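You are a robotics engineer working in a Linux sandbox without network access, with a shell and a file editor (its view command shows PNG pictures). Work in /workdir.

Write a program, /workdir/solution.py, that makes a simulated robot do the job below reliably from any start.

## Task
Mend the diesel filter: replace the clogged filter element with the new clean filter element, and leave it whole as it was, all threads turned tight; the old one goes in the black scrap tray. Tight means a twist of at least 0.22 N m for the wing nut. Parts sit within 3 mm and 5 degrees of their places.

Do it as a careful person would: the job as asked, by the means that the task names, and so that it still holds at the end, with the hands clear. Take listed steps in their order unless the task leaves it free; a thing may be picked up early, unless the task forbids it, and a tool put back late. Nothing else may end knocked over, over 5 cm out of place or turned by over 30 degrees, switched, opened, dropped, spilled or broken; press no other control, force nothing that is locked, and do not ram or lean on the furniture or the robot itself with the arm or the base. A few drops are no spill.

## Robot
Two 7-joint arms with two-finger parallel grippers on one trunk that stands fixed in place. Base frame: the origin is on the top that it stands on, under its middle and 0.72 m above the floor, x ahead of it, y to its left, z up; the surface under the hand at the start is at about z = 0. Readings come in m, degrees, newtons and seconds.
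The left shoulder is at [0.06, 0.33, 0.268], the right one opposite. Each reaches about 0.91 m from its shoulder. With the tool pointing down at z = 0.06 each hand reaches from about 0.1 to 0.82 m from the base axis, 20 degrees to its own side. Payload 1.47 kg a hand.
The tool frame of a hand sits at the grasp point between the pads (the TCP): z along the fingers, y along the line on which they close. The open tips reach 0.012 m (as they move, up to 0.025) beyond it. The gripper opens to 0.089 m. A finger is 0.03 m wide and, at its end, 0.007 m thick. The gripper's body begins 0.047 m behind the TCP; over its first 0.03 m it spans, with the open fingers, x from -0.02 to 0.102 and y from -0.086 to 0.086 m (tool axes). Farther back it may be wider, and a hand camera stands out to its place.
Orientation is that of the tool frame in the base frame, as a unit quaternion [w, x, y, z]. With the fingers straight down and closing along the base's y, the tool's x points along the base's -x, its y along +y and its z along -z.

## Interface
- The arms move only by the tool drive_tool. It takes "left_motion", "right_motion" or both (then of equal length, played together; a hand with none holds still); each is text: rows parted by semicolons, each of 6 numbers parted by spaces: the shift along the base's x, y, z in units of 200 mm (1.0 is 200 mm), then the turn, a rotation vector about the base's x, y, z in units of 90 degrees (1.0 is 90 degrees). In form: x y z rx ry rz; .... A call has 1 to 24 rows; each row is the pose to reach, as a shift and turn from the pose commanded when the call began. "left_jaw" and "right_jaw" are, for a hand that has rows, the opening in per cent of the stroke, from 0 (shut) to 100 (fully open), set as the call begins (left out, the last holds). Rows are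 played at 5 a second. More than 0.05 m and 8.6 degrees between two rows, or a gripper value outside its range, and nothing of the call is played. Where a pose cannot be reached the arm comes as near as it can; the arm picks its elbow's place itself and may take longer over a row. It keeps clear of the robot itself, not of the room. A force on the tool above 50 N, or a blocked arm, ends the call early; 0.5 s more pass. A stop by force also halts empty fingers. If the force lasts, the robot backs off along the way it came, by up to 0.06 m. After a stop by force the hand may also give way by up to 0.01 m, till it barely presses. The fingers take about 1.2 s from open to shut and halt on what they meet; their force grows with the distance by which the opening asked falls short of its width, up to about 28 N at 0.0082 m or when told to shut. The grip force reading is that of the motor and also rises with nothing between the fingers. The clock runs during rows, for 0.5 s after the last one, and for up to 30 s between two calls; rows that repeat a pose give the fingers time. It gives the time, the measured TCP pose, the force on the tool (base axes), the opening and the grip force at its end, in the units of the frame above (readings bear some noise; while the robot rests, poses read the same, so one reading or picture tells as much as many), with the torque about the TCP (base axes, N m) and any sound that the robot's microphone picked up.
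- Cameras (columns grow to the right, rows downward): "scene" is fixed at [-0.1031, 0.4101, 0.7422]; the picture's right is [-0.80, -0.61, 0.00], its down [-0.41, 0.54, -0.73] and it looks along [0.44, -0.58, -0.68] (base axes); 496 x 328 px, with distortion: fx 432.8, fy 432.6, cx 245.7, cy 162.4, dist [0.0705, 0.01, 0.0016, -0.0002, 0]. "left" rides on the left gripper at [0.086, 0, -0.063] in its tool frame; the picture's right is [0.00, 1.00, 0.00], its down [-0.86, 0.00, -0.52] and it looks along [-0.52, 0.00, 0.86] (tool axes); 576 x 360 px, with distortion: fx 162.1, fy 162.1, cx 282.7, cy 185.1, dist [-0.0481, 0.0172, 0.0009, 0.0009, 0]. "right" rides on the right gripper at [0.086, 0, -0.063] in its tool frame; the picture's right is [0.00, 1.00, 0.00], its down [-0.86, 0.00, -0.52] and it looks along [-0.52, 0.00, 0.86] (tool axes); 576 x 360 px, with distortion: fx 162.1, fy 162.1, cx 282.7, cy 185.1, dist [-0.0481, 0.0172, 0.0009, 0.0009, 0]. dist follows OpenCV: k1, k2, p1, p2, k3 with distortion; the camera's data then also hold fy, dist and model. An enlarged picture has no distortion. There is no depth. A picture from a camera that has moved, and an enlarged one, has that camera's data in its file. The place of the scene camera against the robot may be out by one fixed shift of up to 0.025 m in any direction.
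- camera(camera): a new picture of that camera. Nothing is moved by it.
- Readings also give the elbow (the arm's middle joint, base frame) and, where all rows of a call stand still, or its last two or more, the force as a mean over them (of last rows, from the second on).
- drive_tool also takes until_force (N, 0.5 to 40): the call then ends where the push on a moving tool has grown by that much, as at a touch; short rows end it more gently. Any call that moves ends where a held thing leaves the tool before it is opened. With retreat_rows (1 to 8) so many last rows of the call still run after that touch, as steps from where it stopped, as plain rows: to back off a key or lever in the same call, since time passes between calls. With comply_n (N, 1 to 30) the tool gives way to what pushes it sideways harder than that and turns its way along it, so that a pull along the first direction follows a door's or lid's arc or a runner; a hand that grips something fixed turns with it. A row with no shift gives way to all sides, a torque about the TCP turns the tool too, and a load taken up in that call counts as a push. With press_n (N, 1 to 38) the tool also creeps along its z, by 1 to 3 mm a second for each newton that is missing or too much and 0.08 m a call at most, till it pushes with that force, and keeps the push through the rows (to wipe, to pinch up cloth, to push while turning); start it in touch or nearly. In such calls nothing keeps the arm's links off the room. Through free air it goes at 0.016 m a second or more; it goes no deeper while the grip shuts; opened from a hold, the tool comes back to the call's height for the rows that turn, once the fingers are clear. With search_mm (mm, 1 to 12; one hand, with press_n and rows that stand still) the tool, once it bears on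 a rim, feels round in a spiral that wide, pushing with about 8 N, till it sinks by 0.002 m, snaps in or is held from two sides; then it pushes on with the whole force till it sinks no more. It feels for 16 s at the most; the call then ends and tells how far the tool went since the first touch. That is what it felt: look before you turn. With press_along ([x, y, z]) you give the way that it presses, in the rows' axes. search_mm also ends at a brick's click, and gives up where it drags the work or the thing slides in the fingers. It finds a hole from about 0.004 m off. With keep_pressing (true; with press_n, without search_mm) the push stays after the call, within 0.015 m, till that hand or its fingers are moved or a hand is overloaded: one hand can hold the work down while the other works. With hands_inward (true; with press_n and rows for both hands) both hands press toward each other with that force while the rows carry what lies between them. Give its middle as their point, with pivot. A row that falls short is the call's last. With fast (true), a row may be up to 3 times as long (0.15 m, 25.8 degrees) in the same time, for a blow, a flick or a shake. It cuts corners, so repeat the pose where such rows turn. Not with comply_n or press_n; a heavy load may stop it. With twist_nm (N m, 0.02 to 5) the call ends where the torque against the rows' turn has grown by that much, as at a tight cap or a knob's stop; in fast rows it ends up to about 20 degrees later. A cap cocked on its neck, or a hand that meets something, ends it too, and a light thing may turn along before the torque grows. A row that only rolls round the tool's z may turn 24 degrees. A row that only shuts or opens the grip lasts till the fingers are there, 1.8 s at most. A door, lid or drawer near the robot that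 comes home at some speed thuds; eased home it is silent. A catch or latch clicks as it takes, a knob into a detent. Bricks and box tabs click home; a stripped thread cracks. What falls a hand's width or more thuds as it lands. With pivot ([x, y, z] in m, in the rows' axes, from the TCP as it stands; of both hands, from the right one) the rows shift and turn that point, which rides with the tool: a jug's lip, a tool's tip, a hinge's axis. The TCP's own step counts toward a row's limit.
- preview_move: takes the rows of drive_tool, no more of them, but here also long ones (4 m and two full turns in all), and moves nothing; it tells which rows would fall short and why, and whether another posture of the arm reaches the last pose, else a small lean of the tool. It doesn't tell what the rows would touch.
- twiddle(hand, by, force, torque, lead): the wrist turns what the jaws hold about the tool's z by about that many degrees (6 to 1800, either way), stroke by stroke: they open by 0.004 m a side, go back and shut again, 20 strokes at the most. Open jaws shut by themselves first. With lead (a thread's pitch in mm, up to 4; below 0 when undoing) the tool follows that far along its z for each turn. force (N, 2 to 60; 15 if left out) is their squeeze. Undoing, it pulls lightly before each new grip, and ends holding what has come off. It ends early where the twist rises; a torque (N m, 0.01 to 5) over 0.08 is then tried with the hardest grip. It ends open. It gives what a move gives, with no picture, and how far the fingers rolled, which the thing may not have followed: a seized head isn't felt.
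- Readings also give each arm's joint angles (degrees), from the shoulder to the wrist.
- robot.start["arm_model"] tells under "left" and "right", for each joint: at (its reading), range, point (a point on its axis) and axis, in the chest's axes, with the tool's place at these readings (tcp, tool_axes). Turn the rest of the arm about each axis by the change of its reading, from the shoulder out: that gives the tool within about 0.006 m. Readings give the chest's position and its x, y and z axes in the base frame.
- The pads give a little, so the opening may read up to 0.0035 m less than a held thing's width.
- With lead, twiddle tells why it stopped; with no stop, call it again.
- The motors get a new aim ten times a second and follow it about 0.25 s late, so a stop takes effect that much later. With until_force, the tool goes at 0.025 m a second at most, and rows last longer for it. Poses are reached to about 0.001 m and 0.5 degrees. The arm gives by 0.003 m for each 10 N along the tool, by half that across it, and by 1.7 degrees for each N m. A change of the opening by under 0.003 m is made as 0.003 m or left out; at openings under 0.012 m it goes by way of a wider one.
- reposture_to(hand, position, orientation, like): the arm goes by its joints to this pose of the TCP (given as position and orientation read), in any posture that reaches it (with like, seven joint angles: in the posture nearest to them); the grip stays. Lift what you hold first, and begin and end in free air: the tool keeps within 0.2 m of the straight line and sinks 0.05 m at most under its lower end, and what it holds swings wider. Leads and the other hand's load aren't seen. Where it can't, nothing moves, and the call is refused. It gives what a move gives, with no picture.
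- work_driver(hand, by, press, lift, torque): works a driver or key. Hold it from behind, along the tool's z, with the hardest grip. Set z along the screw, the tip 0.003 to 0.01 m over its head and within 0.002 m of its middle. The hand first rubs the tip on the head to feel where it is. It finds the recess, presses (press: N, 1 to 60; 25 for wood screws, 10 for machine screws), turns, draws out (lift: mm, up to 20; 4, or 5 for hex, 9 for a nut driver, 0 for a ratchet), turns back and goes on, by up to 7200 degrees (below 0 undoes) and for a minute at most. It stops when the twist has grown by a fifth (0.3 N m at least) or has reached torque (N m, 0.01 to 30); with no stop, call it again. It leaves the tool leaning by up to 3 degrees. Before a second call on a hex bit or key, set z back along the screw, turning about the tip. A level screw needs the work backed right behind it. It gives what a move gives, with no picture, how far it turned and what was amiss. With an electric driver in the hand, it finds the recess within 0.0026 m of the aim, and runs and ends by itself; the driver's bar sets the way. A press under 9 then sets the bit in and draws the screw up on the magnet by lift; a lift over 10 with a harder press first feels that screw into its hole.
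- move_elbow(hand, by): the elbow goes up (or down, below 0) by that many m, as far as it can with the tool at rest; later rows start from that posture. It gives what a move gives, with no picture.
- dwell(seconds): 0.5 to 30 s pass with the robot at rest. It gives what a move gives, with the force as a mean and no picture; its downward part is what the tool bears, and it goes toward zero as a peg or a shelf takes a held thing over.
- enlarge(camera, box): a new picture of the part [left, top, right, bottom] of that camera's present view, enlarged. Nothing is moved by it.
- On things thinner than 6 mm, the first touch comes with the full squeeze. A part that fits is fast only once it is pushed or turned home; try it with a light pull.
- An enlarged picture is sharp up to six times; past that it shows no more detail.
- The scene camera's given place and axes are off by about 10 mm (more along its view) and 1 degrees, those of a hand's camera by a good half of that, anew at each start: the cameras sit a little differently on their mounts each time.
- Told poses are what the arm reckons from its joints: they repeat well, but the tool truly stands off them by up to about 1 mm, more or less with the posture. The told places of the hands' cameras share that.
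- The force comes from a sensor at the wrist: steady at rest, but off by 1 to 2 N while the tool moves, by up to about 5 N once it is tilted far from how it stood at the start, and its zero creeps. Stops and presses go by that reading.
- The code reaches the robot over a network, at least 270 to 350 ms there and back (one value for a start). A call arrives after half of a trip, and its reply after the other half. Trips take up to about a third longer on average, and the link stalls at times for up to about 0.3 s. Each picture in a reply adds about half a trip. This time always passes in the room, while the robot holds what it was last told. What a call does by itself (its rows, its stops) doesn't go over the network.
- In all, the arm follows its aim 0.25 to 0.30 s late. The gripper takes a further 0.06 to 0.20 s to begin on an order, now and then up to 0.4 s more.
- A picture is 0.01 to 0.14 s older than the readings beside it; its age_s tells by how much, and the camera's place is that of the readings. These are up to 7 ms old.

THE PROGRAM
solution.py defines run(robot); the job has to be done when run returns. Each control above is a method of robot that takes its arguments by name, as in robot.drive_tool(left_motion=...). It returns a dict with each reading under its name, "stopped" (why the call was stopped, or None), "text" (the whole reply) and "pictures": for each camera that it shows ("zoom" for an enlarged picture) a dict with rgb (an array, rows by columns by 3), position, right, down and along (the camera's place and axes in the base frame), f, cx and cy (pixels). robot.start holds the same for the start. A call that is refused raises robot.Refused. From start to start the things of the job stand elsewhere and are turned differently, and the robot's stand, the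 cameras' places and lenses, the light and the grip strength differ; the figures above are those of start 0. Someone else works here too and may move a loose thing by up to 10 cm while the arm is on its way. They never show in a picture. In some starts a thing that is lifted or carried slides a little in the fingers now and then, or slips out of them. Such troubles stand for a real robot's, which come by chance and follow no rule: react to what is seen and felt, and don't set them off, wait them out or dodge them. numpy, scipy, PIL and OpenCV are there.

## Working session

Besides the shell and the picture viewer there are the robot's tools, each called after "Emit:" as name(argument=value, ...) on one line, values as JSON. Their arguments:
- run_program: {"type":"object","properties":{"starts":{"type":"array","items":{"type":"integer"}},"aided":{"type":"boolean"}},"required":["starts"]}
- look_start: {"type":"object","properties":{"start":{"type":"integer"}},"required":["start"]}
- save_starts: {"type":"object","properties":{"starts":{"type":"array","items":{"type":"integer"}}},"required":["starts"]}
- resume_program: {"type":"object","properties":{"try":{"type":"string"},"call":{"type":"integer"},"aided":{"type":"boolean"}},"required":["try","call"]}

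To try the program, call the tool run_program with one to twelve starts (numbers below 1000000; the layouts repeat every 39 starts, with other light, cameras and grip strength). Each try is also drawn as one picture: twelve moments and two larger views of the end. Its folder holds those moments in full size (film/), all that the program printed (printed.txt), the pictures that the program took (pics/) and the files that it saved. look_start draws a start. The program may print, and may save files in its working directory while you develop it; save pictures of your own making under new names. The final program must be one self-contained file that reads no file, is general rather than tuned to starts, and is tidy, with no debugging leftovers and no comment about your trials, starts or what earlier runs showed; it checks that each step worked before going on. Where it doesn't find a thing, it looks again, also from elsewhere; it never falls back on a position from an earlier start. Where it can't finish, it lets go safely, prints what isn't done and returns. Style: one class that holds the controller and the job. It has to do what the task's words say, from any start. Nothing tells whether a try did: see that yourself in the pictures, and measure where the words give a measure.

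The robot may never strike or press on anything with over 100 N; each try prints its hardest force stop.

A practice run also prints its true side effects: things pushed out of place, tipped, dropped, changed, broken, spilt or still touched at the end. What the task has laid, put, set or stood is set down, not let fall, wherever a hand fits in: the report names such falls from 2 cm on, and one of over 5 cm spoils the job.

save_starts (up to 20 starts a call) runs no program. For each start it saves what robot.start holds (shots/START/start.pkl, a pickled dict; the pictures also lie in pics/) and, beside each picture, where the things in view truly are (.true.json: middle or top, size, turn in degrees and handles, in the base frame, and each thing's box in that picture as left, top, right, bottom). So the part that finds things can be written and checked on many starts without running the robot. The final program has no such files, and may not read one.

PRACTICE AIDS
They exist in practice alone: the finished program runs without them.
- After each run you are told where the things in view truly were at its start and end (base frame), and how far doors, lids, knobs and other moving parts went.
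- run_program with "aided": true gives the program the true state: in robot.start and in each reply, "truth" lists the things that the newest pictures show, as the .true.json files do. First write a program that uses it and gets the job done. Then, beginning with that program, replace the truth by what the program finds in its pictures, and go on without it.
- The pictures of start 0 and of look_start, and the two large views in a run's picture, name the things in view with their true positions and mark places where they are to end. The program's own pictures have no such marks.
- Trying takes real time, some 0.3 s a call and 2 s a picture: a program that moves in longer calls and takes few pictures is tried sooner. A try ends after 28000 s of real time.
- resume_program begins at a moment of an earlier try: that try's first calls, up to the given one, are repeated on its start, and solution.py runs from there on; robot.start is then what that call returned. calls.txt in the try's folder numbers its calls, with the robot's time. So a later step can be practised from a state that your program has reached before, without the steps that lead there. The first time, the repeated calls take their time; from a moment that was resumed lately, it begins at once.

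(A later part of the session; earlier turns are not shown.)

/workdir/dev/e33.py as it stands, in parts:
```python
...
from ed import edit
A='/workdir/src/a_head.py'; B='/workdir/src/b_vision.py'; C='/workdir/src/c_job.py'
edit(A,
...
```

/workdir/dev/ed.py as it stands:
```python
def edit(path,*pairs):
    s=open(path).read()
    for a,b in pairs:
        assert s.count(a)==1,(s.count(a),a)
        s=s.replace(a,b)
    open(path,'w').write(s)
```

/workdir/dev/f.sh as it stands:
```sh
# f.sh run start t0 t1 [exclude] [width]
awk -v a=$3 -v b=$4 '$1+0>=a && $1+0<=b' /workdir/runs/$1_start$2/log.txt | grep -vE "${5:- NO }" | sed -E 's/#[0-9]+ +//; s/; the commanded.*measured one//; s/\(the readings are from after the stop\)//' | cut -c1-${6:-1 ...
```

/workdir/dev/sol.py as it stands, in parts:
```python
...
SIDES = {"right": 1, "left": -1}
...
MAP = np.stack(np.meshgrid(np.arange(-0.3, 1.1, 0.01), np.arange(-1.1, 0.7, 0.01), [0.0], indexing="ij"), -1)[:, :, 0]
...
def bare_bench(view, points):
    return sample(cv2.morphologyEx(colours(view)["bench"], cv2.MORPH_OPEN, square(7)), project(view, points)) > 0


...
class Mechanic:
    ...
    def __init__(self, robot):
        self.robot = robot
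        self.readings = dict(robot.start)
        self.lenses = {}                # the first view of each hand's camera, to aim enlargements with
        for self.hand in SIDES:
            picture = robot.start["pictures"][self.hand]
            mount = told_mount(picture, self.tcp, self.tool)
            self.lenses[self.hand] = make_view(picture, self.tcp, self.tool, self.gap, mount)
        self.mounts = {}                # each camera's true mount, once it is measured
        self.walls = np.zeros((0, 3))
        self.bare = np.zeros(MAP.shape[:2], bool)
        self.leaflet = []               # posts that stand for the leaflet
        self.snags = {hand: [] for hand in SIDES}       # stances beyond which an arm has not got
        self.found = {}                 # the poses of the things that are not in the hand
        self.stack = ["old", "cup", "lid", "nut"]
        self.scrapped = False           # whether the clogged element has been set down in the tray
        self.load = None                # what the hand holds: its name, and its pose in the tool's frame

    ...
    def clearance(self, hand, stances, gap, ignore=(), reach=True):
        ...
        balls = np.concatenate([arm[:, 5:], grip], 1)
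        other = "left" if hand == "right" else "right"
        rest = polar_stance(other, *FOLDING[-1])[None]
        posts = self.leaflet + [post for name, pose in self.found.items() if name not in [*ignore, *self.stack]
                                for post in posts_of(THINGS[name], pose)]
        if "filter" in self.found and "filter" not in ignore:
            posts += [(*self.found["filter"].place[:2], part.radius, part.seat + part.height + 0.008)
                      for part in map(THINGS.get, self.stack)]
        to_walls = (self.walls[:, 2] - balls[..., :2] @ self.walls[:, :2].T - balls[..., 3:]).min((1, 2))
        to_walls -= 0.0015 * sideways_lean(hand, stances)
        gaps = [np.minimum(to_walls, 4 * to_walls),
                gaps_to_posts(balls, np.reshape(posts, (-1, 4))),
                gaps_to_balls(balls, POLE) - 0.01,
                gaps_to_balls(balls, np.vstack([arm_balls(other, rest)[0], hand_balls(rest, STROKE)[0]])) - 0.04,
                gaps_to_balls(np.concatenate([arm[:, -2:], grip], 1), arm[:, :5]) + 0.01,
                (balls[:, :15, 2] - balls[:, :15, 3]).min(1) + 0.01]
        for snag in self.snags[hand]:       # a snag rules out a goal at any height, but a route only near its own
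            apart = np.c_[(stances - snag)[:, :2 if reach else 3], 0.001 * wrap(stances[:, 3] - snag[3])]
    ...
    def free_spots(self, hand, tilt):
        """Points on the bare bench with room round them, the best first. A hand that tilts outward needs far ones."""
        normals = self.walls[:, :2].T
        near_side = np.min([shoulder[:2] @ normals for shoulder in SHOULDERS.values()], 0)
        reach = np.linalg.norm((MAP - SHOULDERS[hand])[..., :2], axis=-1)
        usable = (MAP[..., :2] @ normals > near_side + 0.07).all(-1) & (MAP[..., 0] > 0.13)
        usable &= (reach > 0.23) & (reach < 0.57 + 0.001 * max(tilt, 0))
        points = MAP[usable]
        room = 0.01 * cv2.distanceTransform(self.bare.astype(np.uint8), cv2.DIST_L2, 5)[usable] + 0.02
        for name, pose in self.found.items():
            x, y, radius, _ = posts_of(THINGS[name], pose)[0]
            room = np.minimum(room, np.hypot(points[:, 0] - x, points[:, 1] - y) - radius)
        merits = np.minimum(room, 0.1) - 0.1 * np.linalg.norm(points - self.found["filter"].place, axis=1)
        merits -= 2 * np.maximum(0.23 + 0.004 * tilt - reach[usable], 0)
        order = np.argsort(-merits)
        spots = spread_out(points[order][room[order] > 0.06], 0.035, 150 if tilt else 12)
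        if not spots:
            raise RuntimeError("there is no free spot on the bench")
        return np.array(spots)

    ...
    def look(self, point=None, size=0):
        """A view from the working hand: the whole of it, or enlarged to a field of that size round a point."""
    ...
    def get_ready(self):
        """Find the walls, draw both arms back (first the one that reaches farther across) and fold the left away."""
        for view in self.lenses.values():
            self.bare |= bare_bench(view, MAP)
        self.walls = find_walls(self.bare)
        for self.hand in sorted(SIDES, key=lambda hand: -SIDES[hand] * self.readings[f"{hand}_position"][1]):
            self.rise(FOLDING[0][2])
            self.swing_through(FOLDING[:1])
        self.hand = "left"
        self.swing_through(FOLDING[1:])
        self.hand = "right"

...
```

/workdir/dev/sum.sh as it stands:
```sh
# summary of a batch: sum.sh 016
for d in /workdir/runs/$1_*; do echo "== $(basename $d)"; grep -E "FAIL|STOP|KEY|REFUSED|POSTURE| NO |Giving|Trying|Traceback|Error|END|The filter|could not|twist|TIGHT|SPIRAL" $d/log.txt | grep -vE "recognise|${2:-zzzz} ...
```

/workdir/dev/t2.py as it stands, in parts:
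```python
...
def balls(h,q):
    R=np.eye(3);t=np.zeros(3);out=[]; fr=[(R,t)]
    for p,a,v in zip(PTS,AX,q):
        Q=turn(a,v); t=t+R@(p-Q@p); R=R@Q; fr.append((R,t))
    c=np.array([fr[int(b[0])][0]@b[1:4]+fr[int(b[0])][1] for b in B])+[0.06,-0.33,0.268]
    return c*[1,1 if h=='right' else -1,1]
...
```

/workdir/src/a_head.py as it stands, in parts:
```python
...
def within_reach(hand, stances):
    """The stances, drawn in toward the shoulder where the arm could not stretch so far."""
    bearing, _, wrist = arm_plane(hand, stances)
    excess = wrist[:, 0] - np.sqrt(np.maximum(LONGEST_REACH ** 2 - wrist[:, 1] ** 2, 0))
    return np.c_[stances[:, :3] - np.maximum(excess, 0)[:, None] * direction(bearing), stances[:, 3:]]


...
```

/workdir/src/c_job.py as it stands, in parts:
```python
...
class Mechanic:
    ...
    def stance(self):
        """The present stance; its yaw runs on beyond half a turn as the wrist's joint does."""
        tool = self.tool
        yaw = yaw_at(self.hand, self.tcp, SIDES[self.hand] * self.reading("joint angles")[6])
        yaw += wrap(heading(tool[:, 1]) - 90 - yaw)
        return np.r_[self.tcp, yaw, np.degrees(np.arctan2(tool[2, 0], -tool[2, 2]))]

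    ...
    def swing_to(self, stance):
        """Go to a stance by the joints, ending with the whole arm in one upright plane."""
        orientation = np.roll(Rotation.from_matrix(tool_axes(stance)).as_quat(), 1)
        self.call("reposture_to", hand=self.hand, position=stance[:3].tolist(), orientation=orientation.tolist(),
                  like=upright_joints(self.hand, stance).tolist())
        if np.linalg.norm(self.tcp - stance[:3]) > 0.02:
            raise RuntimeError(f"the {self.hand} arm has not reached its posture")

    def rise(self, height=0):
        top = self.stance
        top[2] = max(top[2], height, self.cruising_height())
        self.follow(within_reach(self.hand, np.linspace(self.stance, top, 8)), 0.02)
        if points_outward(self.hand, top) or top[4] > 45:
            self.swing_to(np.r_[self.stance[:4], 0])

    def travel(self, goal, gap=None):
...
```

```bash
cd /workdir && python3 - <<'E'
import sys; sys.path.insert(0,'dev')
from ed import edit
edit('src/c_job.py',
('''            self.swing_to(np.r_[self.stance[:4], 0])
''','''            self.swing_to(within_reach(self.hand, self.stance[None] * (1, 1, 1, 1, 0))[0])
'''))
E
grep -n "def travel" -A12 src/c_job.py; sh dev/f.sh 038 194 430 466 | cut -c1-200;  sh dev/f.sh 038 193 595 660 | cut -c1-200
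```

```text
139:    def travel(self, goal, gap=None):
140-        """Go to a stance over the tops of things, by the route that has most room."""
141-        if points_outward(self.hand, self.stance) or self.stance[4] > 45:
142-            self.rise()
143-        if points_outward(self.hand, goal):
144-            above = np.r_[goal[:2], self.cruising_height(), goal[3:]]
145-            self.travel(np.r_[above[:4], 0], gap)
146-            self.swing_to(above)
147-            self.follow(goal, 0.02)
148-            return
149-        start = self.stance
150-        goal = np.r_[goal[:3], yaw_at(self.hand, goal[:3], roll_at(self.hand, goal)), goal[4]]
151-        level = max(start[2], goal[2], self.cruising_height())
 434 mount [2.3 -5.4 -4.2 0.6 0.3 -2.0] score 0.70 err=[-0.5 0.5 -0.0] tilt=0
 434 fetch cup
 434 pick_up cup
 434 hold moving [357.6 -450.9 37.5] roll 1 tilt 33 release 33 merit -15.2
 447 swung p=[347.7 -422.7 205.0] yaw=-250 roll=1 tilt=33 F=[ 0.1 -0.1 -0.1] Tz=0.01 gap=64.8 j3=2 [67.7 50.4  2.1 59.6 -0.9 37.  -1. ]
 449 fit[39] cup ok s=0.78 c=0.95 [360.3 -460.3 0.0] y0 t0 err=[-0.7 -0.3 0.0] tilt=0
 449 fit[39] cup ok s=0.57 c=0.83 [359.9 -460.5 16.0] y-180 t180 err=[-1.1 -0.5 0.0] tilt=0
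 455 feel 3 to z 37.5 free p=[356.2 -451.1 37.8] yaw=-250 roll=1 tilt=33 F=[0.4 0.1 0. ] Tz=-0.02 gap=64.8 j3=2
 460 shut p=[358.1 -451.8 42.2] yaw=-250 roll=1 tilt=33 F=[0.1 0.7 4.4] Tz=-0.01 gap=0.0 j3=2
 460 FAIL pick_up the fingers have missed their hold p=[358.1 -451.8 42.2] yaw=-250 roll=1 tilt=33 F=[0.1 0.7 4.4] Tz=-0.01 gap=0.0 j3=2
 460 back_off
 462 TIGHT -21 left [353.5 -443.5 36.8] [-249.9   32.8]
 465 REFUSED reposture_to reposture_to was refused: it found no way there; nothing moved
 465 FAIL back_off reposture_to was refused: it found no way there; nothing moved p=[352.4 -438.2 206.3] yaw=-250 roll=1 tilt=33 F=[ 0.7 -0.1 -0.3] Tz=-0.03 gap=40.1 j3=3
 465 back_off
 598 recognise lid
 604 recognise lid
 609 recognise lid
 615 recognise lid
 615 FAIL put_on the lid is not to be seen p=[479.4 -520.3 379.9] yaw=-180 roll=-25 tilt=-0 F=[0.  0.8 0.7] Tz=0.01 gap=48.8 j3=-10
 615 back_off
 624 put_on lid
 628 elbow [ 29.6 -44.6  10.7 120.6   7.7 103.5 -10.8]
 632 elbow [ 41.6 -51.4   8.4 160.4   7.   70.6  -5.5]
 638 recognise lid
 642 recognise lid
 646 recognise lid
 653 elbow [ 39.5 -21.3  16.6 100.1   6.1 100.3  56. ]
 653 recognise lid
 658 recognise lid
 658 fit[56] lid ok s=0.54 c=0.91 [-74.0 -794.2 39.5] y-175 t93 err=[4.2 0.1 3.1] tilt=89
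 658 fit[56] lid ok s=0.33 c=0.90 [-38.7 -745.7 72.7] y-102 t134 err=[11.8 9.6 7.8] tilt=89
 658 choose lid {'right': 35, 'left': 35}
 658 use right
 658 fetch lid
 658 pick_up lid
 658 hold moving [-78.3 -743.4 41.3] roll -23 tilt 0 release 0 merit -263.8
 658 FAIL pick_up there is no room to take the lid p=[439.1 -199.7 419.9] yaw=-180 roll=19 tilt=0 F=[0.2 0.6 0.8] Tz=0.01 gap=48.8 j3=-5
 658 back_off
```

```bash
cd /workdir && python3 - <<'E'
import sys; sys.path.insert(0,'dev')
from ed import edit
edit('src/c_job.py',
('''        merits = np.minimum(room, 0.1) - 0.1 * np.linalg.norm(points - self.found["filter"].place, axis=1)
''','''        work = self.found["filter"].place if "filter" in self.found else self.tcp
        merits = np.minimum(room, 0.1) - 0.1 * np.linalg.norm(points - work, axis=1)
'''),
('''        to_walls = (self.walls[:, 2] - balls[..., :2] @ self.walls[:, :2].T - balls[..., 3:]).min((1, 2))
''','''        to_walls = (self.walls[:, 2] - balls[..., :2] @ self.walls[:, :2].T - balls[..., 3:]).min((1, 2), initial=1)
'''),
('''        for view in self.lenses.values():
            self.bare |= bare_bench(view, MAP)
''','''        for self.hand in SIDES:
            self.bare |= bare_bench(self.look(), MAP)
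'''))
E
python3 dev/build.py dev "dict(jpg=1)"; awk 'length>120' dev/sol.py; python3 -m pyflakes dev/sol.py 2>&1 | head; wc -l dev/sol.py
```

```text
python3.13: No module named pyflakes
1571 dev/sol.py
```

Emit:
run_program(starts=[137,138,139,140,141,142,143,144,145,146,147,148], aided=true)

```text
start 137: the program ran to its end; ended at 1012 s after 509 calls; force stops 0; side effects: none; picture: runs/039_start137/film.png
truly, at the start (base frame, m): filter bowl middle [0.283, -0.2, 0.076], turned -58.0 degrees; clean filter element middle [0.167, 0.046, 0.038], turned -154.0 degrees; filter lid middle [0.283, -0.2, 0.091], turned -58.0 degrees; wing nut middle [0.283, -0.2, 0.147], turned -58.0 degrees; scrap top [0.234, -0.411, 0.004], turned -104.0 degrees; black scrap tray middle [0.234, -0.411, 0.02], turned -104.0 degrees; leaflet middle [0.582, -0.097, 0.133], turned -76.0 degrees
truly, at the end (base frame, m): filter bowl middle [0.283, -0.199, 0.076], turned -58.0 degrees; clean filter element middle [0.283, -0.199, 0.06], turned 168.0 degrees; filter lid middle [0.283, -0.199, 0.091], turned -60.0 degrees; wing nut middle [0.283, -0.199, 0.147], turned 98.0 degrees; clogged filter element middle [0.251, -0.436, 0.042], turned -119.0 degrees; scrap top [0.234, -0.411, 0.004], turned -104.0 degrees; black scrap tray middle [0.234, -0.411, 0.02], turned -104.0 degrees; leaflet middle [0.582, -0.097, 0.133], turned -76.0 degrees

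start 138: the program ran to its end; ended at 913 s after 472 calls; force stops 0; side effects: none; picture: runs/039_start138/film.png
truly, at the start (base frame, m): filter bowl middle [0.181, -0.02, 0.076], turned -89.0 degrees; clean filter element middle [0.199, 0.153, 0.038], turned 100.0 degrees; filter lid middle [0.181, -0.02, 0.091], turned -89.0 degrees; wing nut middle [0.181, -0.02, 0.147], turned -89.0 degrees; scrap top [0.252, -0.232, 0.004], turned -118.0 degrees; leaflet middle [0.517, -0.095, 0.133], turned -73.0 degrees; black scrap tray middle [0.252, -0.232, 0.02], turned -118.0 degrees
truly, at the end (base frame, m): filter bowl middle [0.18, -0.02, 0.076], turned -89.0 degrees; clean filter element middle [0.18, -0.019, 0.06], turned 101.0 degrees; filter lid middle [0.18, -0.02, 0.091], turned -90.0 degrees; wing nut middle [0.18, -0.02, 0.147], turned -42.0 degrees; clogged filter element middle [0.262, -0.213, 0.042], turned -130.0 degrees; scrap top [0.252, -0.232, 0.004], turned -118.0 degrees; black scrap tray middle [0.252, -0.232, 0.02], turned -118.0 degrees; leaflet middle [0.517, -0.095, 0.133], turned -73.0 degrees

start 139: the program ran to its end; ended at 995 s after 497 calls; force stops 0; side effects: none; picture: runs/039_start139/film.png
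truly, at the start (base frame, m): filter bowl middle [0.162, -0.008, 0.076], turned -84.0 degrees; clean filter element middle [0.138, 0.195, 0.038], turned 124.0 degrees; filter lid middle [0.162, -0.008, 0.091], turned -84.0 degrees; wing nut middle [0.162, -0.008, 0.147], turned -84.0 degrees; scrap top [0.198, -0.22, 0.004], turned -74.0 degrees; leaflet middle [0.52, -0.039, 0.133], turned -111.0 degrees; black scrap tray middle [0.198, -0.22, 0.02], turned -74.0 degrees
truly, at the end (base frame, m): filter bowl middle [0.162, -0.008, 0.076], turned -84.0 degrees; clean filter element middle [0.162, -0.009, 0.06], turned 87.0 degrees; filter lid middle [0.162, -0.007, 0.091], turned -84.0 degrees; wing nut middle [0.162, -0.008, 0.147], turned -42.0 degrees; clogged filter element middle [0.213, -0.194, 0.042], turned -89.0 degrees; scrap top [0.198, -0.22, 0.004], turned -74.0 degrees; black scrap tray middle [0.198, -0.22, 0.02], turned -74.0 degrees; leaflet middle [0.52, -0.039, 0.133], turned -111.0 degrees

start 140: the program ran to its end; ended at 1082 s after 539 calls; force stops 0; side effects: none; picture: runs/039_start140/film.png
truly, at the start (base frame, m): filter bowl middle [0.327, -0.162, 0.076], turned -43.0 degrees; clean filter element middle [0.209, -0.241, 0.038], turned 20.0 degrees; filter lid middle [0.327, -0.162, 0.091], turned -43.0 degrees; wing nut middle [0.327, -0.162, 0.147], turned -43.0 degrees; scrap top [0.377, -0.48, 0.004], turned -17.0 degrees; leaflet middle [0.514, 0.013, 0.133], turned -34.0 degrees; black scrap tray middle [0.377, -0.48, 0.02], turned -17.0 degrees
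truly, at the end (base frame, m): filter bowl middle [0.327, -0.162, 0.076], turned -43.0 degrees; clean filter element middle [0.328, -0.161, 0.06], turned 57.0 degrees; filter lid middle [0.327, -0.162, 0.091], turned 127.0 degrees; wing nut middle [0.327, -0.162, 0.147], turned 96.0 degrees; clogged filter element middle [0.379, -0.48, 0.042], turned -104.0 degrees; scrap top [0.377, -0.48, 0.004], turned -17.0 degrees; leaflet middle [0.514, 0.013, 0.133], turned -34.0 degrees

start 141: the program ran to its end; ended at 1001 s after 517 calls; force stops 0; side effects: none; picture: runs/039_start141/film.png
truly, at the start (base frame, m): filter bowl middle [0.219, 0.043, 0.076], turned -167.0 degrees; clean filter element middle [0.219, 0.327, 0.038], turned -176.0 degrees; filter lid middle [0.219, 0.043, 0.091], turned -167.0 degrees; wing nut middle [0.219, 0.043, 0.147], turned -167.0 degrees; scrap top [0.164, -0.153, 0.004], turned -112.0 degrees; leaflet middle [0.496, 0.11, 0.133], turned -72.0 degrees
truly, at the end (base frame, m): filter bowl middle [0.219, 0.043, 0.076], turned -168.0 degrees; clean filter element middle [0.219, 0.042, 0.06], turned 57.0 degrees; filter lid middle [0.219, 0.043, 0.091], turned -170.0 degrees; wing nut middle [0.219, 0.043, 0.147], turned -51.0 degrees; clogged filter element middle [0.173, -0.136, 0.042], turned 180.0 degrees; scrap top [0.164, -0.153, 0.004], turned -112.0 degrees; leaflet middle [0.496, 0.11, 0.133], turned -72.0 degrees; black scrap tray middle [0.164, -0.153, 0.02], turned -112.0 degrees

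start 142: the program ran to its end; ended at 987 s after 461 calls; force stops 0; side effects: none; picture: runs/039_start142/film.png
truly, at the start (base frame, m): filter bowl middle [0.224, -0.175, 0.076], turned -45.0 degrees; clean filter element middle [0.147, 0.006, 0.038], turned 156.0 degrees; filter lid middle [0.224, -0.175, 0.091], turned -45.0 degrees; wing nut middle [0.224, -0.175, 0.147], turned -45.0 degrees; scrap top [0.235, -0.391, 0.004], turned -109.0 degrees; black scrap tray middle [0.235, -0.391, 0.02], turned -109.0 degrees; leaflet middle [0.656, -0.101, 0.133], turned -92.0 degrees
truly, at the end (base frame, m): filter bowl middle [0.224, -0.175, 0.076], turned -45.0 degrees; clean filter element middle [0.745, -0.492, 0.027], turned 76.0 degrees; brass clamp cup middle [0.411, -0.09, 0.008], turned -80.0 degrees; filter lid middle [0.311, 0.01, 0.045], turned -41.0 degrees; wing nut middle [0.42, -0.231, 0.012], turned 46.0 degrees; clogged filter element middle [0.255, -0.398, 0.042], turned -100.0 degrees; scrap top [0.235, -0.391, 0.004], turned -109.0 degrees; black scrap tray middle [0.235, -0.391, 0.02], turned -109.0 degrees

start 143: the program ran to its end; ended at 1053 s after 551 calls; force stops 0; side effects: none; picture: runs/039_start143/film.png
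truly, at the start (base frame, m): filter bowl middle [0.17, 0.161, 0.076], turned -66.0 degrees; clean filter element middle [0.404, 0.1, 0.038], turned -62.0 degrees; filter lid middle [0.17, 0.161, 0.091], turned -66.0 degrees; wing nut middle [0.17, 0.161, 0.147], turned -66.0 degrees; scrap top [0.17, -0.063, 0.004], turned -94.0 degrees; leaflet middle [0.657, 0.098, 0.133], turned -93.0 degrees; black scrap tray middle [0.17, -0.063, 0.02], turned -94.0 degrees
truly, at the end (base frame, m): filter bowl middle [0.17, 0.161, 0.076], turned -66.0 degrees; clean filter element middle [0.17, 0.16, 0.06], turned -78.0 degrees; brass clamp cup middle [0.17, 0.16, 0.105], turned -66.0 degrees; filter lid middle [0.17, 0.161, 0.091], turned 82.0 degrees; wing nut middle [0.17, 0.161, 0.147], turned 6.0 degrees; clogged filter element middle [0.169, -0.065, 0.042], turned -81.0 degrees; black scrap tray middle [0.17, -0.063, 0.02], turned -94.0 degrees

start 144: the program ran to its end; ended at 1106 s after 581 calls; force stops 0; side effects: none; picture: runs/039_start144/film.png
truly, at the start (base frame, m): filter bowl middle [0.222, 0.057, 0.076], turned -105.0 degrees; clean filter element middle [0.215, 0.264, 0.038], turned 47.0 degrees; filter lid middle [0.222, 0.057, 0.091], turned -105.0 degrees; wing nut middle [0.222, 0.057, 0.147], turned -105.0 degrees; scrap top [0.022, -0.167, 0.004], turned -54.0 degrees; leaflet middle [0.502, 0.131, 0.133], turned -89.0 degrees
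truly, at the end (base frame, m): filter bowl middle [0.222, 0.057, 0.076], turned -106.0 degrees; clean filter element middle [0.222, 0.056, 0.06], turned -39.0 degrees; filter lid middle [0.223, 0.058, 0.091], turned -110.0 degrees; wing nut middle [0.222, 0.057, 0.147], turned -56.0 degrees; clogged filter element middle [0.011, -0.152, 0.042], turned -165.0 degrees; scrap top [0.022, -0.167, 0.004], turned -54.0 degrees; leaflet middle [0.502, 0.131, 0.133], turned -89.0 degrees; black scrap tray middle [0.022, -0.167, 0.02], turned -54.0 degrees

start 145: the program ran to its end; ended at 1081 s after 514 calls; force stops 0; side effects: none; picture: runs/039_start145/film.png
truly, at the start (base frame, m): filter bowl middle [0.364, -0.197, 0.076], turned -96.0 degrees; clean filter element middle [0.095, -0.048, 0.038], turned 116.0 degrees; filter lid middle [0.364, -0.197, 0.091], turned -96.0 degrees; wing nut middle [0.364, -0.197, 0.147], turned -96.0 degrees; scrap top [0.297, -0.403, 0.004], turned -45.0 degrees; leaflet middle [0.572, -0.046, 0.133], turned -35.0 degrees; black scrap tray middle [0.297, -0.403, 0.02], turned -45.0 degrees
truly, at the end (base frame, m): filter bowl middle [0.364, -0.197, 0.076], turned -96.0 degrees; clean filter element middle [0.365, -0.197, 0.06], turned -180.0 degrees; filter lid middle [0.365, -0.197, 0.091], turned -94.0 degrees; wing nut middle [0.364, -0.197, 0.147], turned -91.0 degrees; clogged filter element middle [0.298, -0.404, 0.042], turned -131.0 degrees; scrap top [0.297, -0.403, 0.004], turned -45.0 degrees; leaflet middle [0.572, -0.046, 0.133], turned -35.0 degrees; black scrap tray middle [0.297, -0.403, 0.02], turned -45.0 degrees

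start 146: the program ran to its end; ended at 971 s after 490 calls; force stops 0; side effects: none; picture: runs/039_start146/film.png
truly, at the start (base frame, m): filter bowl middle [0.221, 0.056, 0.076], turned -108.0 degrees; clean filter element middle [0.406, 0.138, 0.038], turned 87.0 degrees; filter lid middle [0.221, 0.056, 0.091], turned -108.0 degrees; wing nut middle [0.221, 0.056, 0.147], turned -108.0 degrees; scrap top [0.206, -0.189, 0.004], turned -117.0 degrees; black scrap tray middle [0.206, -0.189, 0.02], turned -117.0 degrees; leaflet middle [0.692, -0.115, 0.133], turned -89.0 degrees
truly, at the end (base frame, m): filter bowl middle [0.221, 0.056, 0.076], turned -108.0 degrees; clean filter element middle [0.22, 0.056, 0.06], turned 80.0 degrees; filter lid middle [0.221, 0.056, 0.091], turned -108.0 degrees; wing nut middle [0.221, 0.056, 0.147], turned -57.0 degrees; clogged filter element middle [0.234, -0.179, 0.042], turned -133.0 degrees; scrap top [0.206, -0.189, 0.004], turned -117.0 degrees; black scrap tray middle [0.206, -0.189, 0.02], turned -117.0 degrees

start 147: the program ran to its end; ended at 926 s after 475 calls; force stops 0; side effects: none; picture: runs/039_start147/film.png
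truly, at the start (base frame, m): filter bowl middle [0.206, 0.011, 0.076], turned -63.0 degrees; clean filter element middle [0.045, 0.125, 0.038], turned -1.0 degrees; filter lid middle [0.206, 0.011, 0.091], turned -63.0 degrees; wing nut middle [0.206, 0.011, 0.147], turned -63.0 degrees; scrap top [0.254, -0.271, 0.004], turned -99.0 degrees; leaflet middle [0.513, -0.068, 0.133], turned -75.0 degrees; black scrap tray middle [0.254, -0.271, 0.02], turned -99.0 degrees
truly, at the end (base frame, m): filter bowl middle [0.207, 0.011, 0.076], turned -63.0 degrees; filter lid middle [0.207, 0.012, 0.091], turned -64.0 degrees; wing nut middle [0.207, 0.011, 0.147], turned -51.0 degrees; clogged filter element middle [0.277, -0.255, 0.042], turned -119.0 degrees; scrap top [0.254, -0.271, 0.004], turned -99.0 degrees; leaflet middle [0.513, -0.068, 0.133], turned -75.0 degrees; black scrap tray middle [0.254, -0.271, 0.02], turned -99.0 degrees

start 148: the program ran to its end; ended at 968 s after 485 calls; force stops 0; side effects: none; picture: runs/039_start148/film.png
truly, at the start (base frame, m): filter bowl middle [0.192, -0.072, 0.076], turned -46.0 degrees; clean filter element middle [0.11, 0.129, 0.038], turned 69.0 degrees; filter lid middle [0.192, -0.072, 0.091], turned -46.0 degrees; wing nut middle [0.192, -0.072, 0.147], turned -46.0 degrees; scrap top [0.257, -0.304, 0.004], turned -52.0 degrees; leaflet middle [0.527, -0.154, 0.133], turned -106.0 degrees; black scrap tray middle [0.257, -0.304, 0.02], turned -52.0 degrees
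truly, at the end (base frame, m): filter bowl middle [0.192, -0.072, 0.076], turned -47.0 degrees; filter lid middle [0.192, -0.072, 0.091], turned -45.0 degrees; wing nut middle [0.192, -0.072, 0.147], turned -56.0 degrees; clogged filter element middle [0.287, -0.308, 0.042], turned -106.0 degrees; scrap top [0.257, -0.304, 0.004], turned -52.0 degrees; black scrap tray middle [0.257, -0.304, 0.02], turned -52.0 degrees; leaflet middle [0.527, -0.154, 0.133], turned -106.0 degrees
```

```bash
cd /workdir; sh dev/sum.sh 039 "twist| NO " 200; sh dev/f.sh 039 142 420 1000 | cut -c1-170 | head -70
```

```text
== 039_start137
 500 #249    FAIL pick_up the clamp cup is not where it was p=[279.1 119.8 84.4] yaw=-114 roll=-1 tilt=0 F=[-0.4 -0.6  0.1] Tz=0.00 gap=48.8 j3=10
Trying again: the clamp cup is not where it was.
 671 #336   SPIRAL 1.5 ): it sank and bears again, or is held from two sides; the commanded pose is now t [[-0.0007, -0.0007, -0.0081]] [0.283, -0.2, 0.076]
The filter has its clean element and is tight; the clogged element is in the scrap tray.
END real 1321 cpu 48 elbow-wall 0.332 right calibrate_camera 35 elbow-dev 0.128 right unscrew_nut 56
== 039_start138
 631 #328   SPIRAL 1.5 ): it sank and bears again, or is held from two sides; the commanded pose is now t [[0.0003, -0.0008, -0.0078]] [0.181, -0.02, 0.076]
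The filter has its clean element and is tight; the clogged element is in the scrap tray.
END real 1294 cpu 45 elbow-wall 0.199 right slip_on_stud 288 elbow-dev 0.115 right set_down 196
== 039_start139
 587 #282   SPIRAL 1.5  [[-0.0003, -0.0003, -0.0009]] [0.162, -0.008, 0.076]
The filter has its clean element and is tight; the clogged element is in the scrap tray.
END real 1366 cpu 51 elbow-wall 0.174 right set_in_tray 207 elbow-dev 0.154 right slip_on_stud 246
== 039_start140
 593 #298    FAIL pick_up the fingers have missed their hold p=[130.5 -110.5 98.9] yaw=-110 roll=3 tilt=0 F=[ 0.1  0.3 -0.5] Tz=-0.01 gap=0.0 j3=9
Trying again: the fingers have missed their hold.
 595 #299    TIGHT -29 right [130.5 -110.5 98.9] [-110.4    0.2]
 604 #304    FAIL pick_up the lid is not where it was p=[130.1 -110.3 155.0] yaw=-181 roll=73 tilt=-0 F=[-0.1  0.3 -0.5] Tz=0.00 gap=54.0 j3=4
Trying again: the lid is not where it was.
The filter has its clean element and is tight; the clogged element is in the scrap tray.
END real 1424 cpu 58 elbow-wall 0.22 left use 368 elbow-dev 0.116 right  308
== 039_start141
 702 #358   SPIRAL 1.5 ): it sank and bears again, or is held from two sides; the commanded pose is now t [[-0.0003, -0.0013, -0.0082]] [0.219, 0.043, 0.076]
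The filter has its clean element and is tight; the clogged element is in the scrap tray.
END real 1322 cpu 49 elbow-wall 0.202 right slip_on_stud 320 elbow-dev 0.097 left pick_up 236
== 039_start142
 455 #239   KEY heard thud
 455 #239   STOP stopped in row 4 (right hand): the held thing left the tool; the commanded pose is now the measured one
 455 #239   FAIL slip_on_stud the part has slipped from the fingers p=[190.0 -86.8 269.8] yaw=-144 roll=26 tilt=0 F=[-0.5 -0.2  0. ] Tz=0.00 gap=13.9 j3=4
Trying again: the part has slipped from the fingers.
 576 #298   KEY heard thud
 576 #298   STOP stopped in row 10 (right hand): the held thing left the tool; the commanded pose is now the measured one
 576 #298   FAIL slip_on_stud the part has slipped from the fingers p=[634.9 -465.7 389.4] yaw=-194 roll=1 tilt=-0 F=[-0.1  0.1  0.4] Tz=0.00 gap=22.3 j3=-1
Trying again: the part has slipped from the fingers.
 614 #317    FAIL pick_up the clean element is not where it was p=[266.7 -165.7 103.2] yaw=-178 roll=36 tilt=-33 F=[ 0.  -0.3  0.1] Tz=-0.01 gap=78.0 j3=15
Trying again: the clean element is not where it was.
 669 #337    FAIL pick_up the clean element is not where it was p=[231.5 -151.2 111.8] yaw=-127 roll=-7 tilt=-20 F=[-0.4  0.3  0.3] Tz=0.04 gap=78.0 j3=14
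Trying again: the clean element is not where it was.
 810 #395    FAIL pick_up the clean element is not where it was p=[238.0 -155.7 110.9] yaw=-144 roll=9 tilt=-20 F=[-0.4  0.3  0.2] Tz=0.04 gap=78.0 j3=12
Trying again: the clean element is not where it was.
 859 #416    FAIL pick_up the clean element is not where it was p=[248.0 -133.8 104.7] yaw=-130 roll=-4 tilt=-33 F=[-0.8  0.3  0.1] Tz=0.09 gap=78.0 j3=27
Trying again: the clean element is not where it was.
 918 #437    FAIL pick_up the clean element is not where it was p=[224.6 -159.9 112.2] yaw=-129 roll=-5 tilt=-20 F=[-0.8  0.3  0.1] Tz=0.04 gap=78.0 j3=21
Trying again: the clean element is not where it was.
 978 #458    FAIL pick_up the clean element is not where it was p=[219.7 -167.9 116.1] yaw=-127 roll=-8 tilt=-0 F=[-0.4  0.4  0.2] Tz=0.02 gap=78.0 j3=4
Giving up: the clean element is not where it was. Not done: put on the clean element, put on the clamp cup, put on the lid, put on the wing nut, tighten the wing nut.
END real 1080 cpu 165 elbow-wall 0.314 right calibrate_camera 32 elbow-dev 0.159 right unscrew_nut 61
== 039_start143
 568 #296   STOP stopped in row 3 (left hand): the held thing left the tool; the commanded pose is now the measured one
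 568 #296   FAIL slip_on_stud the part has slipped from the fingers p=[379.8 -30.5 209.7] yaw=-225 roll=-4 tilt=0 F=[0.6 0.2 0. ] Tz=0.02 gap=0.0 j3=10
Trying again: the part has slipped from the fingers.
 602 #315    STOP stopped in row 4 (left hand): the held thing left the tool; the commanded pose is now the measured one
 602 #315    FAIL pick_up the part has slipped from the fingers p=[377.4 -31.8 119.9] yaw=-230 roll=1 tilt=-0 F=[0.6 0.1 0.4] Tz=0.01 gap=0.0 j3=24
Trying again: the part has slipped from the fingers.
 604 #316    TIGHT -10 left [377.3 -31.7 119.7] [-229.5   -0.4]
 683 #354   SPIRAL 1.5 : it sank and bears again, or is held from two sides; the commanded pose is now th [[-0.001, 0.0011, -0.0138]] [0.17, 0.161, 0.076]
 744 #389   SPIRAL 1.5 : it sank and bears again, or is held from two sides; the commanded pose is now th [[-0.0012, 0.0003, -0.008]] [0.17, 0.161, 0.076]
The filter has its clean element and is tight; the clogged element is in the scrap tray.
END real 1393 cpu 46 elbow-wall 0.158 right use 19 elbow-dev 0.187 left slip_on_stud 377
== 039_start144
 742 #378   SPIRAL 1.5  [[0.0, 0.0, -0.0004]] [0.222, 0.057, 0.076]
The filter has its clean element and is tight; the clogged element is in the scrap tray.
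END real 1917 cpu 53 elbow-wall 0.176 right slip_on_stud 367 elbow-dev 0.085 right set_down 158
== 039_start145
 526 #269   SPIRAL 1.5 ): it sank and bears again, or is held from two sides; the commanded pose is now t [[-0.001, -0.0002, -0.0532]] [0.364, -0.197, 0.076]
 607 #312    FAIL pick_up the fingers have missed their hold p=[510.7 -339.7 26.8] yaw=-172 roll=-10 tilt=-0 F=[-0.1  0.   0.3] Tz=-0.02 gap=0.0 j3=-23
Trying again: the fingers have missed their hold.
 609 #313    TIGHT -29 right [510.7 -339.7 26.8] [-171.6   -0.1]
 619 #317    FAIL pick_up the wing nut is not where it was p=[510.9 -340.1 87.9] yaw=-240 roll=59 tilt=0 F=[-0.1  0.3  0.3] Tz=-0.02 gap=70.0 j3=-23
Trying again: the wing nut is not where it was.
The filter has its clean element and is tight; the clogged element is in the scrap tray.
END real 1505 cpu 140 elbow-wall 0.585 right set_down 190 elbow-dev 0.168 right pick_up 214
== 039_start146
 597 #303   SPIRAL 1.5 ): it sank and bears again, or is held from two sides; the commanded pose is now t [[-0.0001, -0.0015, -0.0138]] [0.221, 0.056, 0.076]
 664 #333   SPIRAL 1.5  [[-0.0007, -0.0005, -0.0017]] [0.221, 0.056, 0.076]
The filter has its clean element and is tight; the clogged element is in the scrap tray.
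END real 1401 cpu 40 elbow-wall 0.201 right set_in_tray 213 elbow-dev 0.062 right slip_on_stud 289
== 039_start147
The filter has its clean element and is tight; the clogged element is in the scrap tray.
END real 1286 cpu 46 elbow-wall 0.204 right set_down 175 elbow-dev 0.104 right set_down 175
== 039_start148
 550 #267   SPIRAL 1.5  [[0.0004, -0.0006, -0.0014]] [0.192, -0.072, 0.076]
The filter has its clean element and is tight; the clogged element is in the scrap tray.
END real 1364 cpu 43 elbow-wall 0.196 right calibrate_camera 24 elbow-dev 0.128 right slip_on_stud 258
 424 feel 6 to z 109.8 free p=[254.1 -398.4 109.9] yaw=-195 roll=-5 tilt=0 F=[-0.2  0.  -0.8] Tz=-0.01 gap=53.6 j3=-13
 426 feel 2.5 to z 81.8 TOUCH p=[254.7 -398.2 89.7] yaw=-195 roll=-4 tilt=-0 F=[-0.1 -0.3  0.5] Tz=0.00 gap=53.6 j3=-14
 430 fit[38] old ok s=0.69 c=0.92 [254.7 -398.4 4.5] y0 t0 err=[-0.3 -0.4 -0.0] tilt=0
 430 put_on new
 430 choose new {'right': (35, 3), 'left': (16, -14)}
 430 use right
 430 fetch new
 430 pick_up new
 430 hold fitting [145.5 4.7 85.5] roll 46 tilt 0 release 0 merit 35.0
 438 elbow [ 45.  -25.9  28.  142.9  13.9  61.   33.5]
 439 fit[39] new ok s=0.81 c=0.94 [146.4 5.9 0.0] y-0 t0 err=[-0.6 -0.1 -0.5] tilt=0
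 445 feel 3 to z 85.5 free p=[146.1 6.0 85.9] yaw=-150 roll=45 tilt=0 F=[-0.2 -0.2  0.1] Tz=0.00 gap=78.0 j3=34
 447 shut p=[146.1 6.1 86.1] yaw=-150 roll=46 tilt=0 F=[-0.2  0.2  0.2] Tz=0.00 gap=53.6 j3=34
 447 fit[40] new ok s=0.76 c=0.79 [145.9 6.3 0.0] y-0 t0 err=[-1.1 0.3 -0.5] tilt=0
 447 load [-0.7 0.5 86.1]
 449 slip_on_stud
 453 elbow [ 58.6 -26.5  14.4 134.5   6.6  71.2  39.6]
 455 KEY heard thud
 455 STOP stopped in row 4 (right hand): the held thing left the tool
 455 FAIL slip_on_stud the part has slipped from the fingers p=[190.0 -86.8 269.8] yaw=-144 roll=26 tilt=0 F=[-0.5 -0.2  0. ] Tz=0.00 gap=13.9 j3=4
 455 back_off
 458 put_on new
 467 recognise new
 467 fit[43] new ok s=0.75 c=0.77 [162.9 -3.5 27.0] y-153 t90 err=[1.8 0.8 0.0] tilt=90
 467 choose new {'right': (35, 3), 'left': (16, -14)}
 467 use right
 467 fetch new
 467 pick_up new
 467 hold moving [150.8 20.0 34.3] roll -42 tilt 0 release 0 merit -11.2
 478 fit[44] new ok s=0.66 c=0.79 [161.2 -4.5 27.0] y-153 t90 err=[0.1 -0.1 0.0] tilt=90
 478 fit[44] new ok s=0.66 c=0.79 [161.2 -4.4 27.0] y-153 t90 err=[0.1 -0.0 0.0] tilt=90
 484 feel 3 to z 34.3 free p=[148.9 19.2 34.5] yaw=-63 roll=-41 tilt=0 F=[-0.2 -0.2  0.3] Tz=0.00 gap=78.0 j3=5
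 486 shut p=[149.0 19.3 34.8] yaw=-63 roll=-41 tilt=0 F=[-0.1 -0.2  0.4] Tz=0.00 gap=52.8 j3=5
 488 set_aside
 488 easiest right [419.6 -357.2 35.1] roll 10 tilt 0 merit 35
 488 set_down
 501 feel 6 to z 55.1 free p=[419.8 -357.4 55.7] yaw=-195 roll=11 tilt=-0 F=[-0.2  0.  -0.4] Tz=0.01 gap=52.8 j3=-26
 504 feel 2.5 to z 27.1 TOUCH p=[420.6 -357.3 34.7] yaw=-194 roll=10 tilt=0 F=[-0.1  0.  -0.2] Tz=0.00 gap=52.8 j3=-25
 507 fit[45] new ok s=0.71 c=0.75 [393.9 -354.2 27.0] y75 t90 err=[0.1 0.3 0.0] tilt=90
 507 fit[45] new ok s=0.68 c=0.75 [393.8 -354.2 27.4] y75 t90 err=[0.1 0.3 0.3] tilt=90
 507 choose new {'right': (35, 3), 'left': (16, -14)}
 507 use right
 507 fetch new
 507 pick_up new
 507 hold righting [432.6 -364.3 33.9] roll 9 tilt -20 release 60 merit 35.0
 515 fit[46] new ok s=0.79 c=0.43 [393.4 -354.0 27.0] y75 t90 err=[-0.3 0.5 0.0] tilt=90
 515 fit[46] new ok s=0.79 c=0.43 [393.4 -354.1 27.0] y76 t90 err=[-0.3 0.5 0.0] tilt=90
 520 feel 3 to z 33.9 free p=[433.0 -363.5 33.3] yaw=-195 roll=9 tilt=-20 F=[ 0.  -0.2  0.1] Tz=0.00 gap=78.0 j3=-26
 526 shut p=[431.8 -364.9 34.1] yaw=-195 roll=9 tilt=-20 F=[-0.3 -0.2  0.2] Tz=-0.01 gap=52.0 j3=-26
 528 set_aside
 528 easiest right [653.4 -469.3 45.2] roll -0 tilt 60 merit 35
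 528 set_down
 537 swung p=[652.8 -468.7 232.7] yaw=-193 roll=0 tilt=60 F=[-0.1  0.4 -0.1] Tz=-0.07 gap=52.0 j3=-0 [-12.6  12.2  -0.5 136.5   0.4 -28.6  -0.1]
 543 feel 6 to z 65.2 free p=[653.6 -468.6 65.8] yaw=-193 roll=0 tilt=60 F=[-0.2  0.5  0. ] Tz=-0.08 gap=52.0 j3=-0
 546 feel 2.5 to z 37.2 TOUCH p=[654.0 -469.5 45.1] yaw=-193 roll=0 tilt=60 F=[-0.2  0.2  0.6] Tz=-0.07 gap=52.0 j3=-0
 549 fit[47] new ok s=0.79 c=0.96 [654.5 -469.7 0.0] y-0 t0 err=[0.5 1.3 -0.5] tilt=0
 549 choose new {'right': (35, 3), 'left': (16, -14)}
 549 use right
 549 fetch new
 549 pick_up new
 549 hold fitting [654.5 -469.7 85.5] roll 1 tilt 0 release 0 merit 35.0
 556 swung p=[606.8 -458.7 205.3] yaw=-193 roll=-0 tilt=0 F=[ 0.  -0.2  0. ] Tz=0.00 gap=72.5 j3=0 [-13.2  18.6   0.1  96.8  -0.3  64.6   0. ]
 560 fit[48] new ok s=0.82 c=0.93 [653.7 -469.7 0.0] y0 t0 err=[-0.3 1.3 -0.5] tilt=0
 565 feel 3 to z 85.5 free p=[653.9 -468.9 85.2] yaw=-194 roll=1 tilt=0 F=[-0.3 -0.1  0.3] Tz=0.01 gap=78.5 j3=-0
 571 shut p=[653.3 -469.8 85.1] yaw=-194 roll=1 tilt=0 F=[-0.1 -0.1  0.3] Tz=0.00 gap=52.4 j3=-0
 571 fit[49] new ok s=0.73 c=0.84 [653.6 -470.1 -0.0] y76 t0 err=[-0.4 0.9 -0.5] tilt=0
 571 load [0.3 -0.1 85.1]
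 573 slip_on_stud
 576 KEY heard thud
 576 STOP stopped in row 10 (right hand): the held thing left the tool
```

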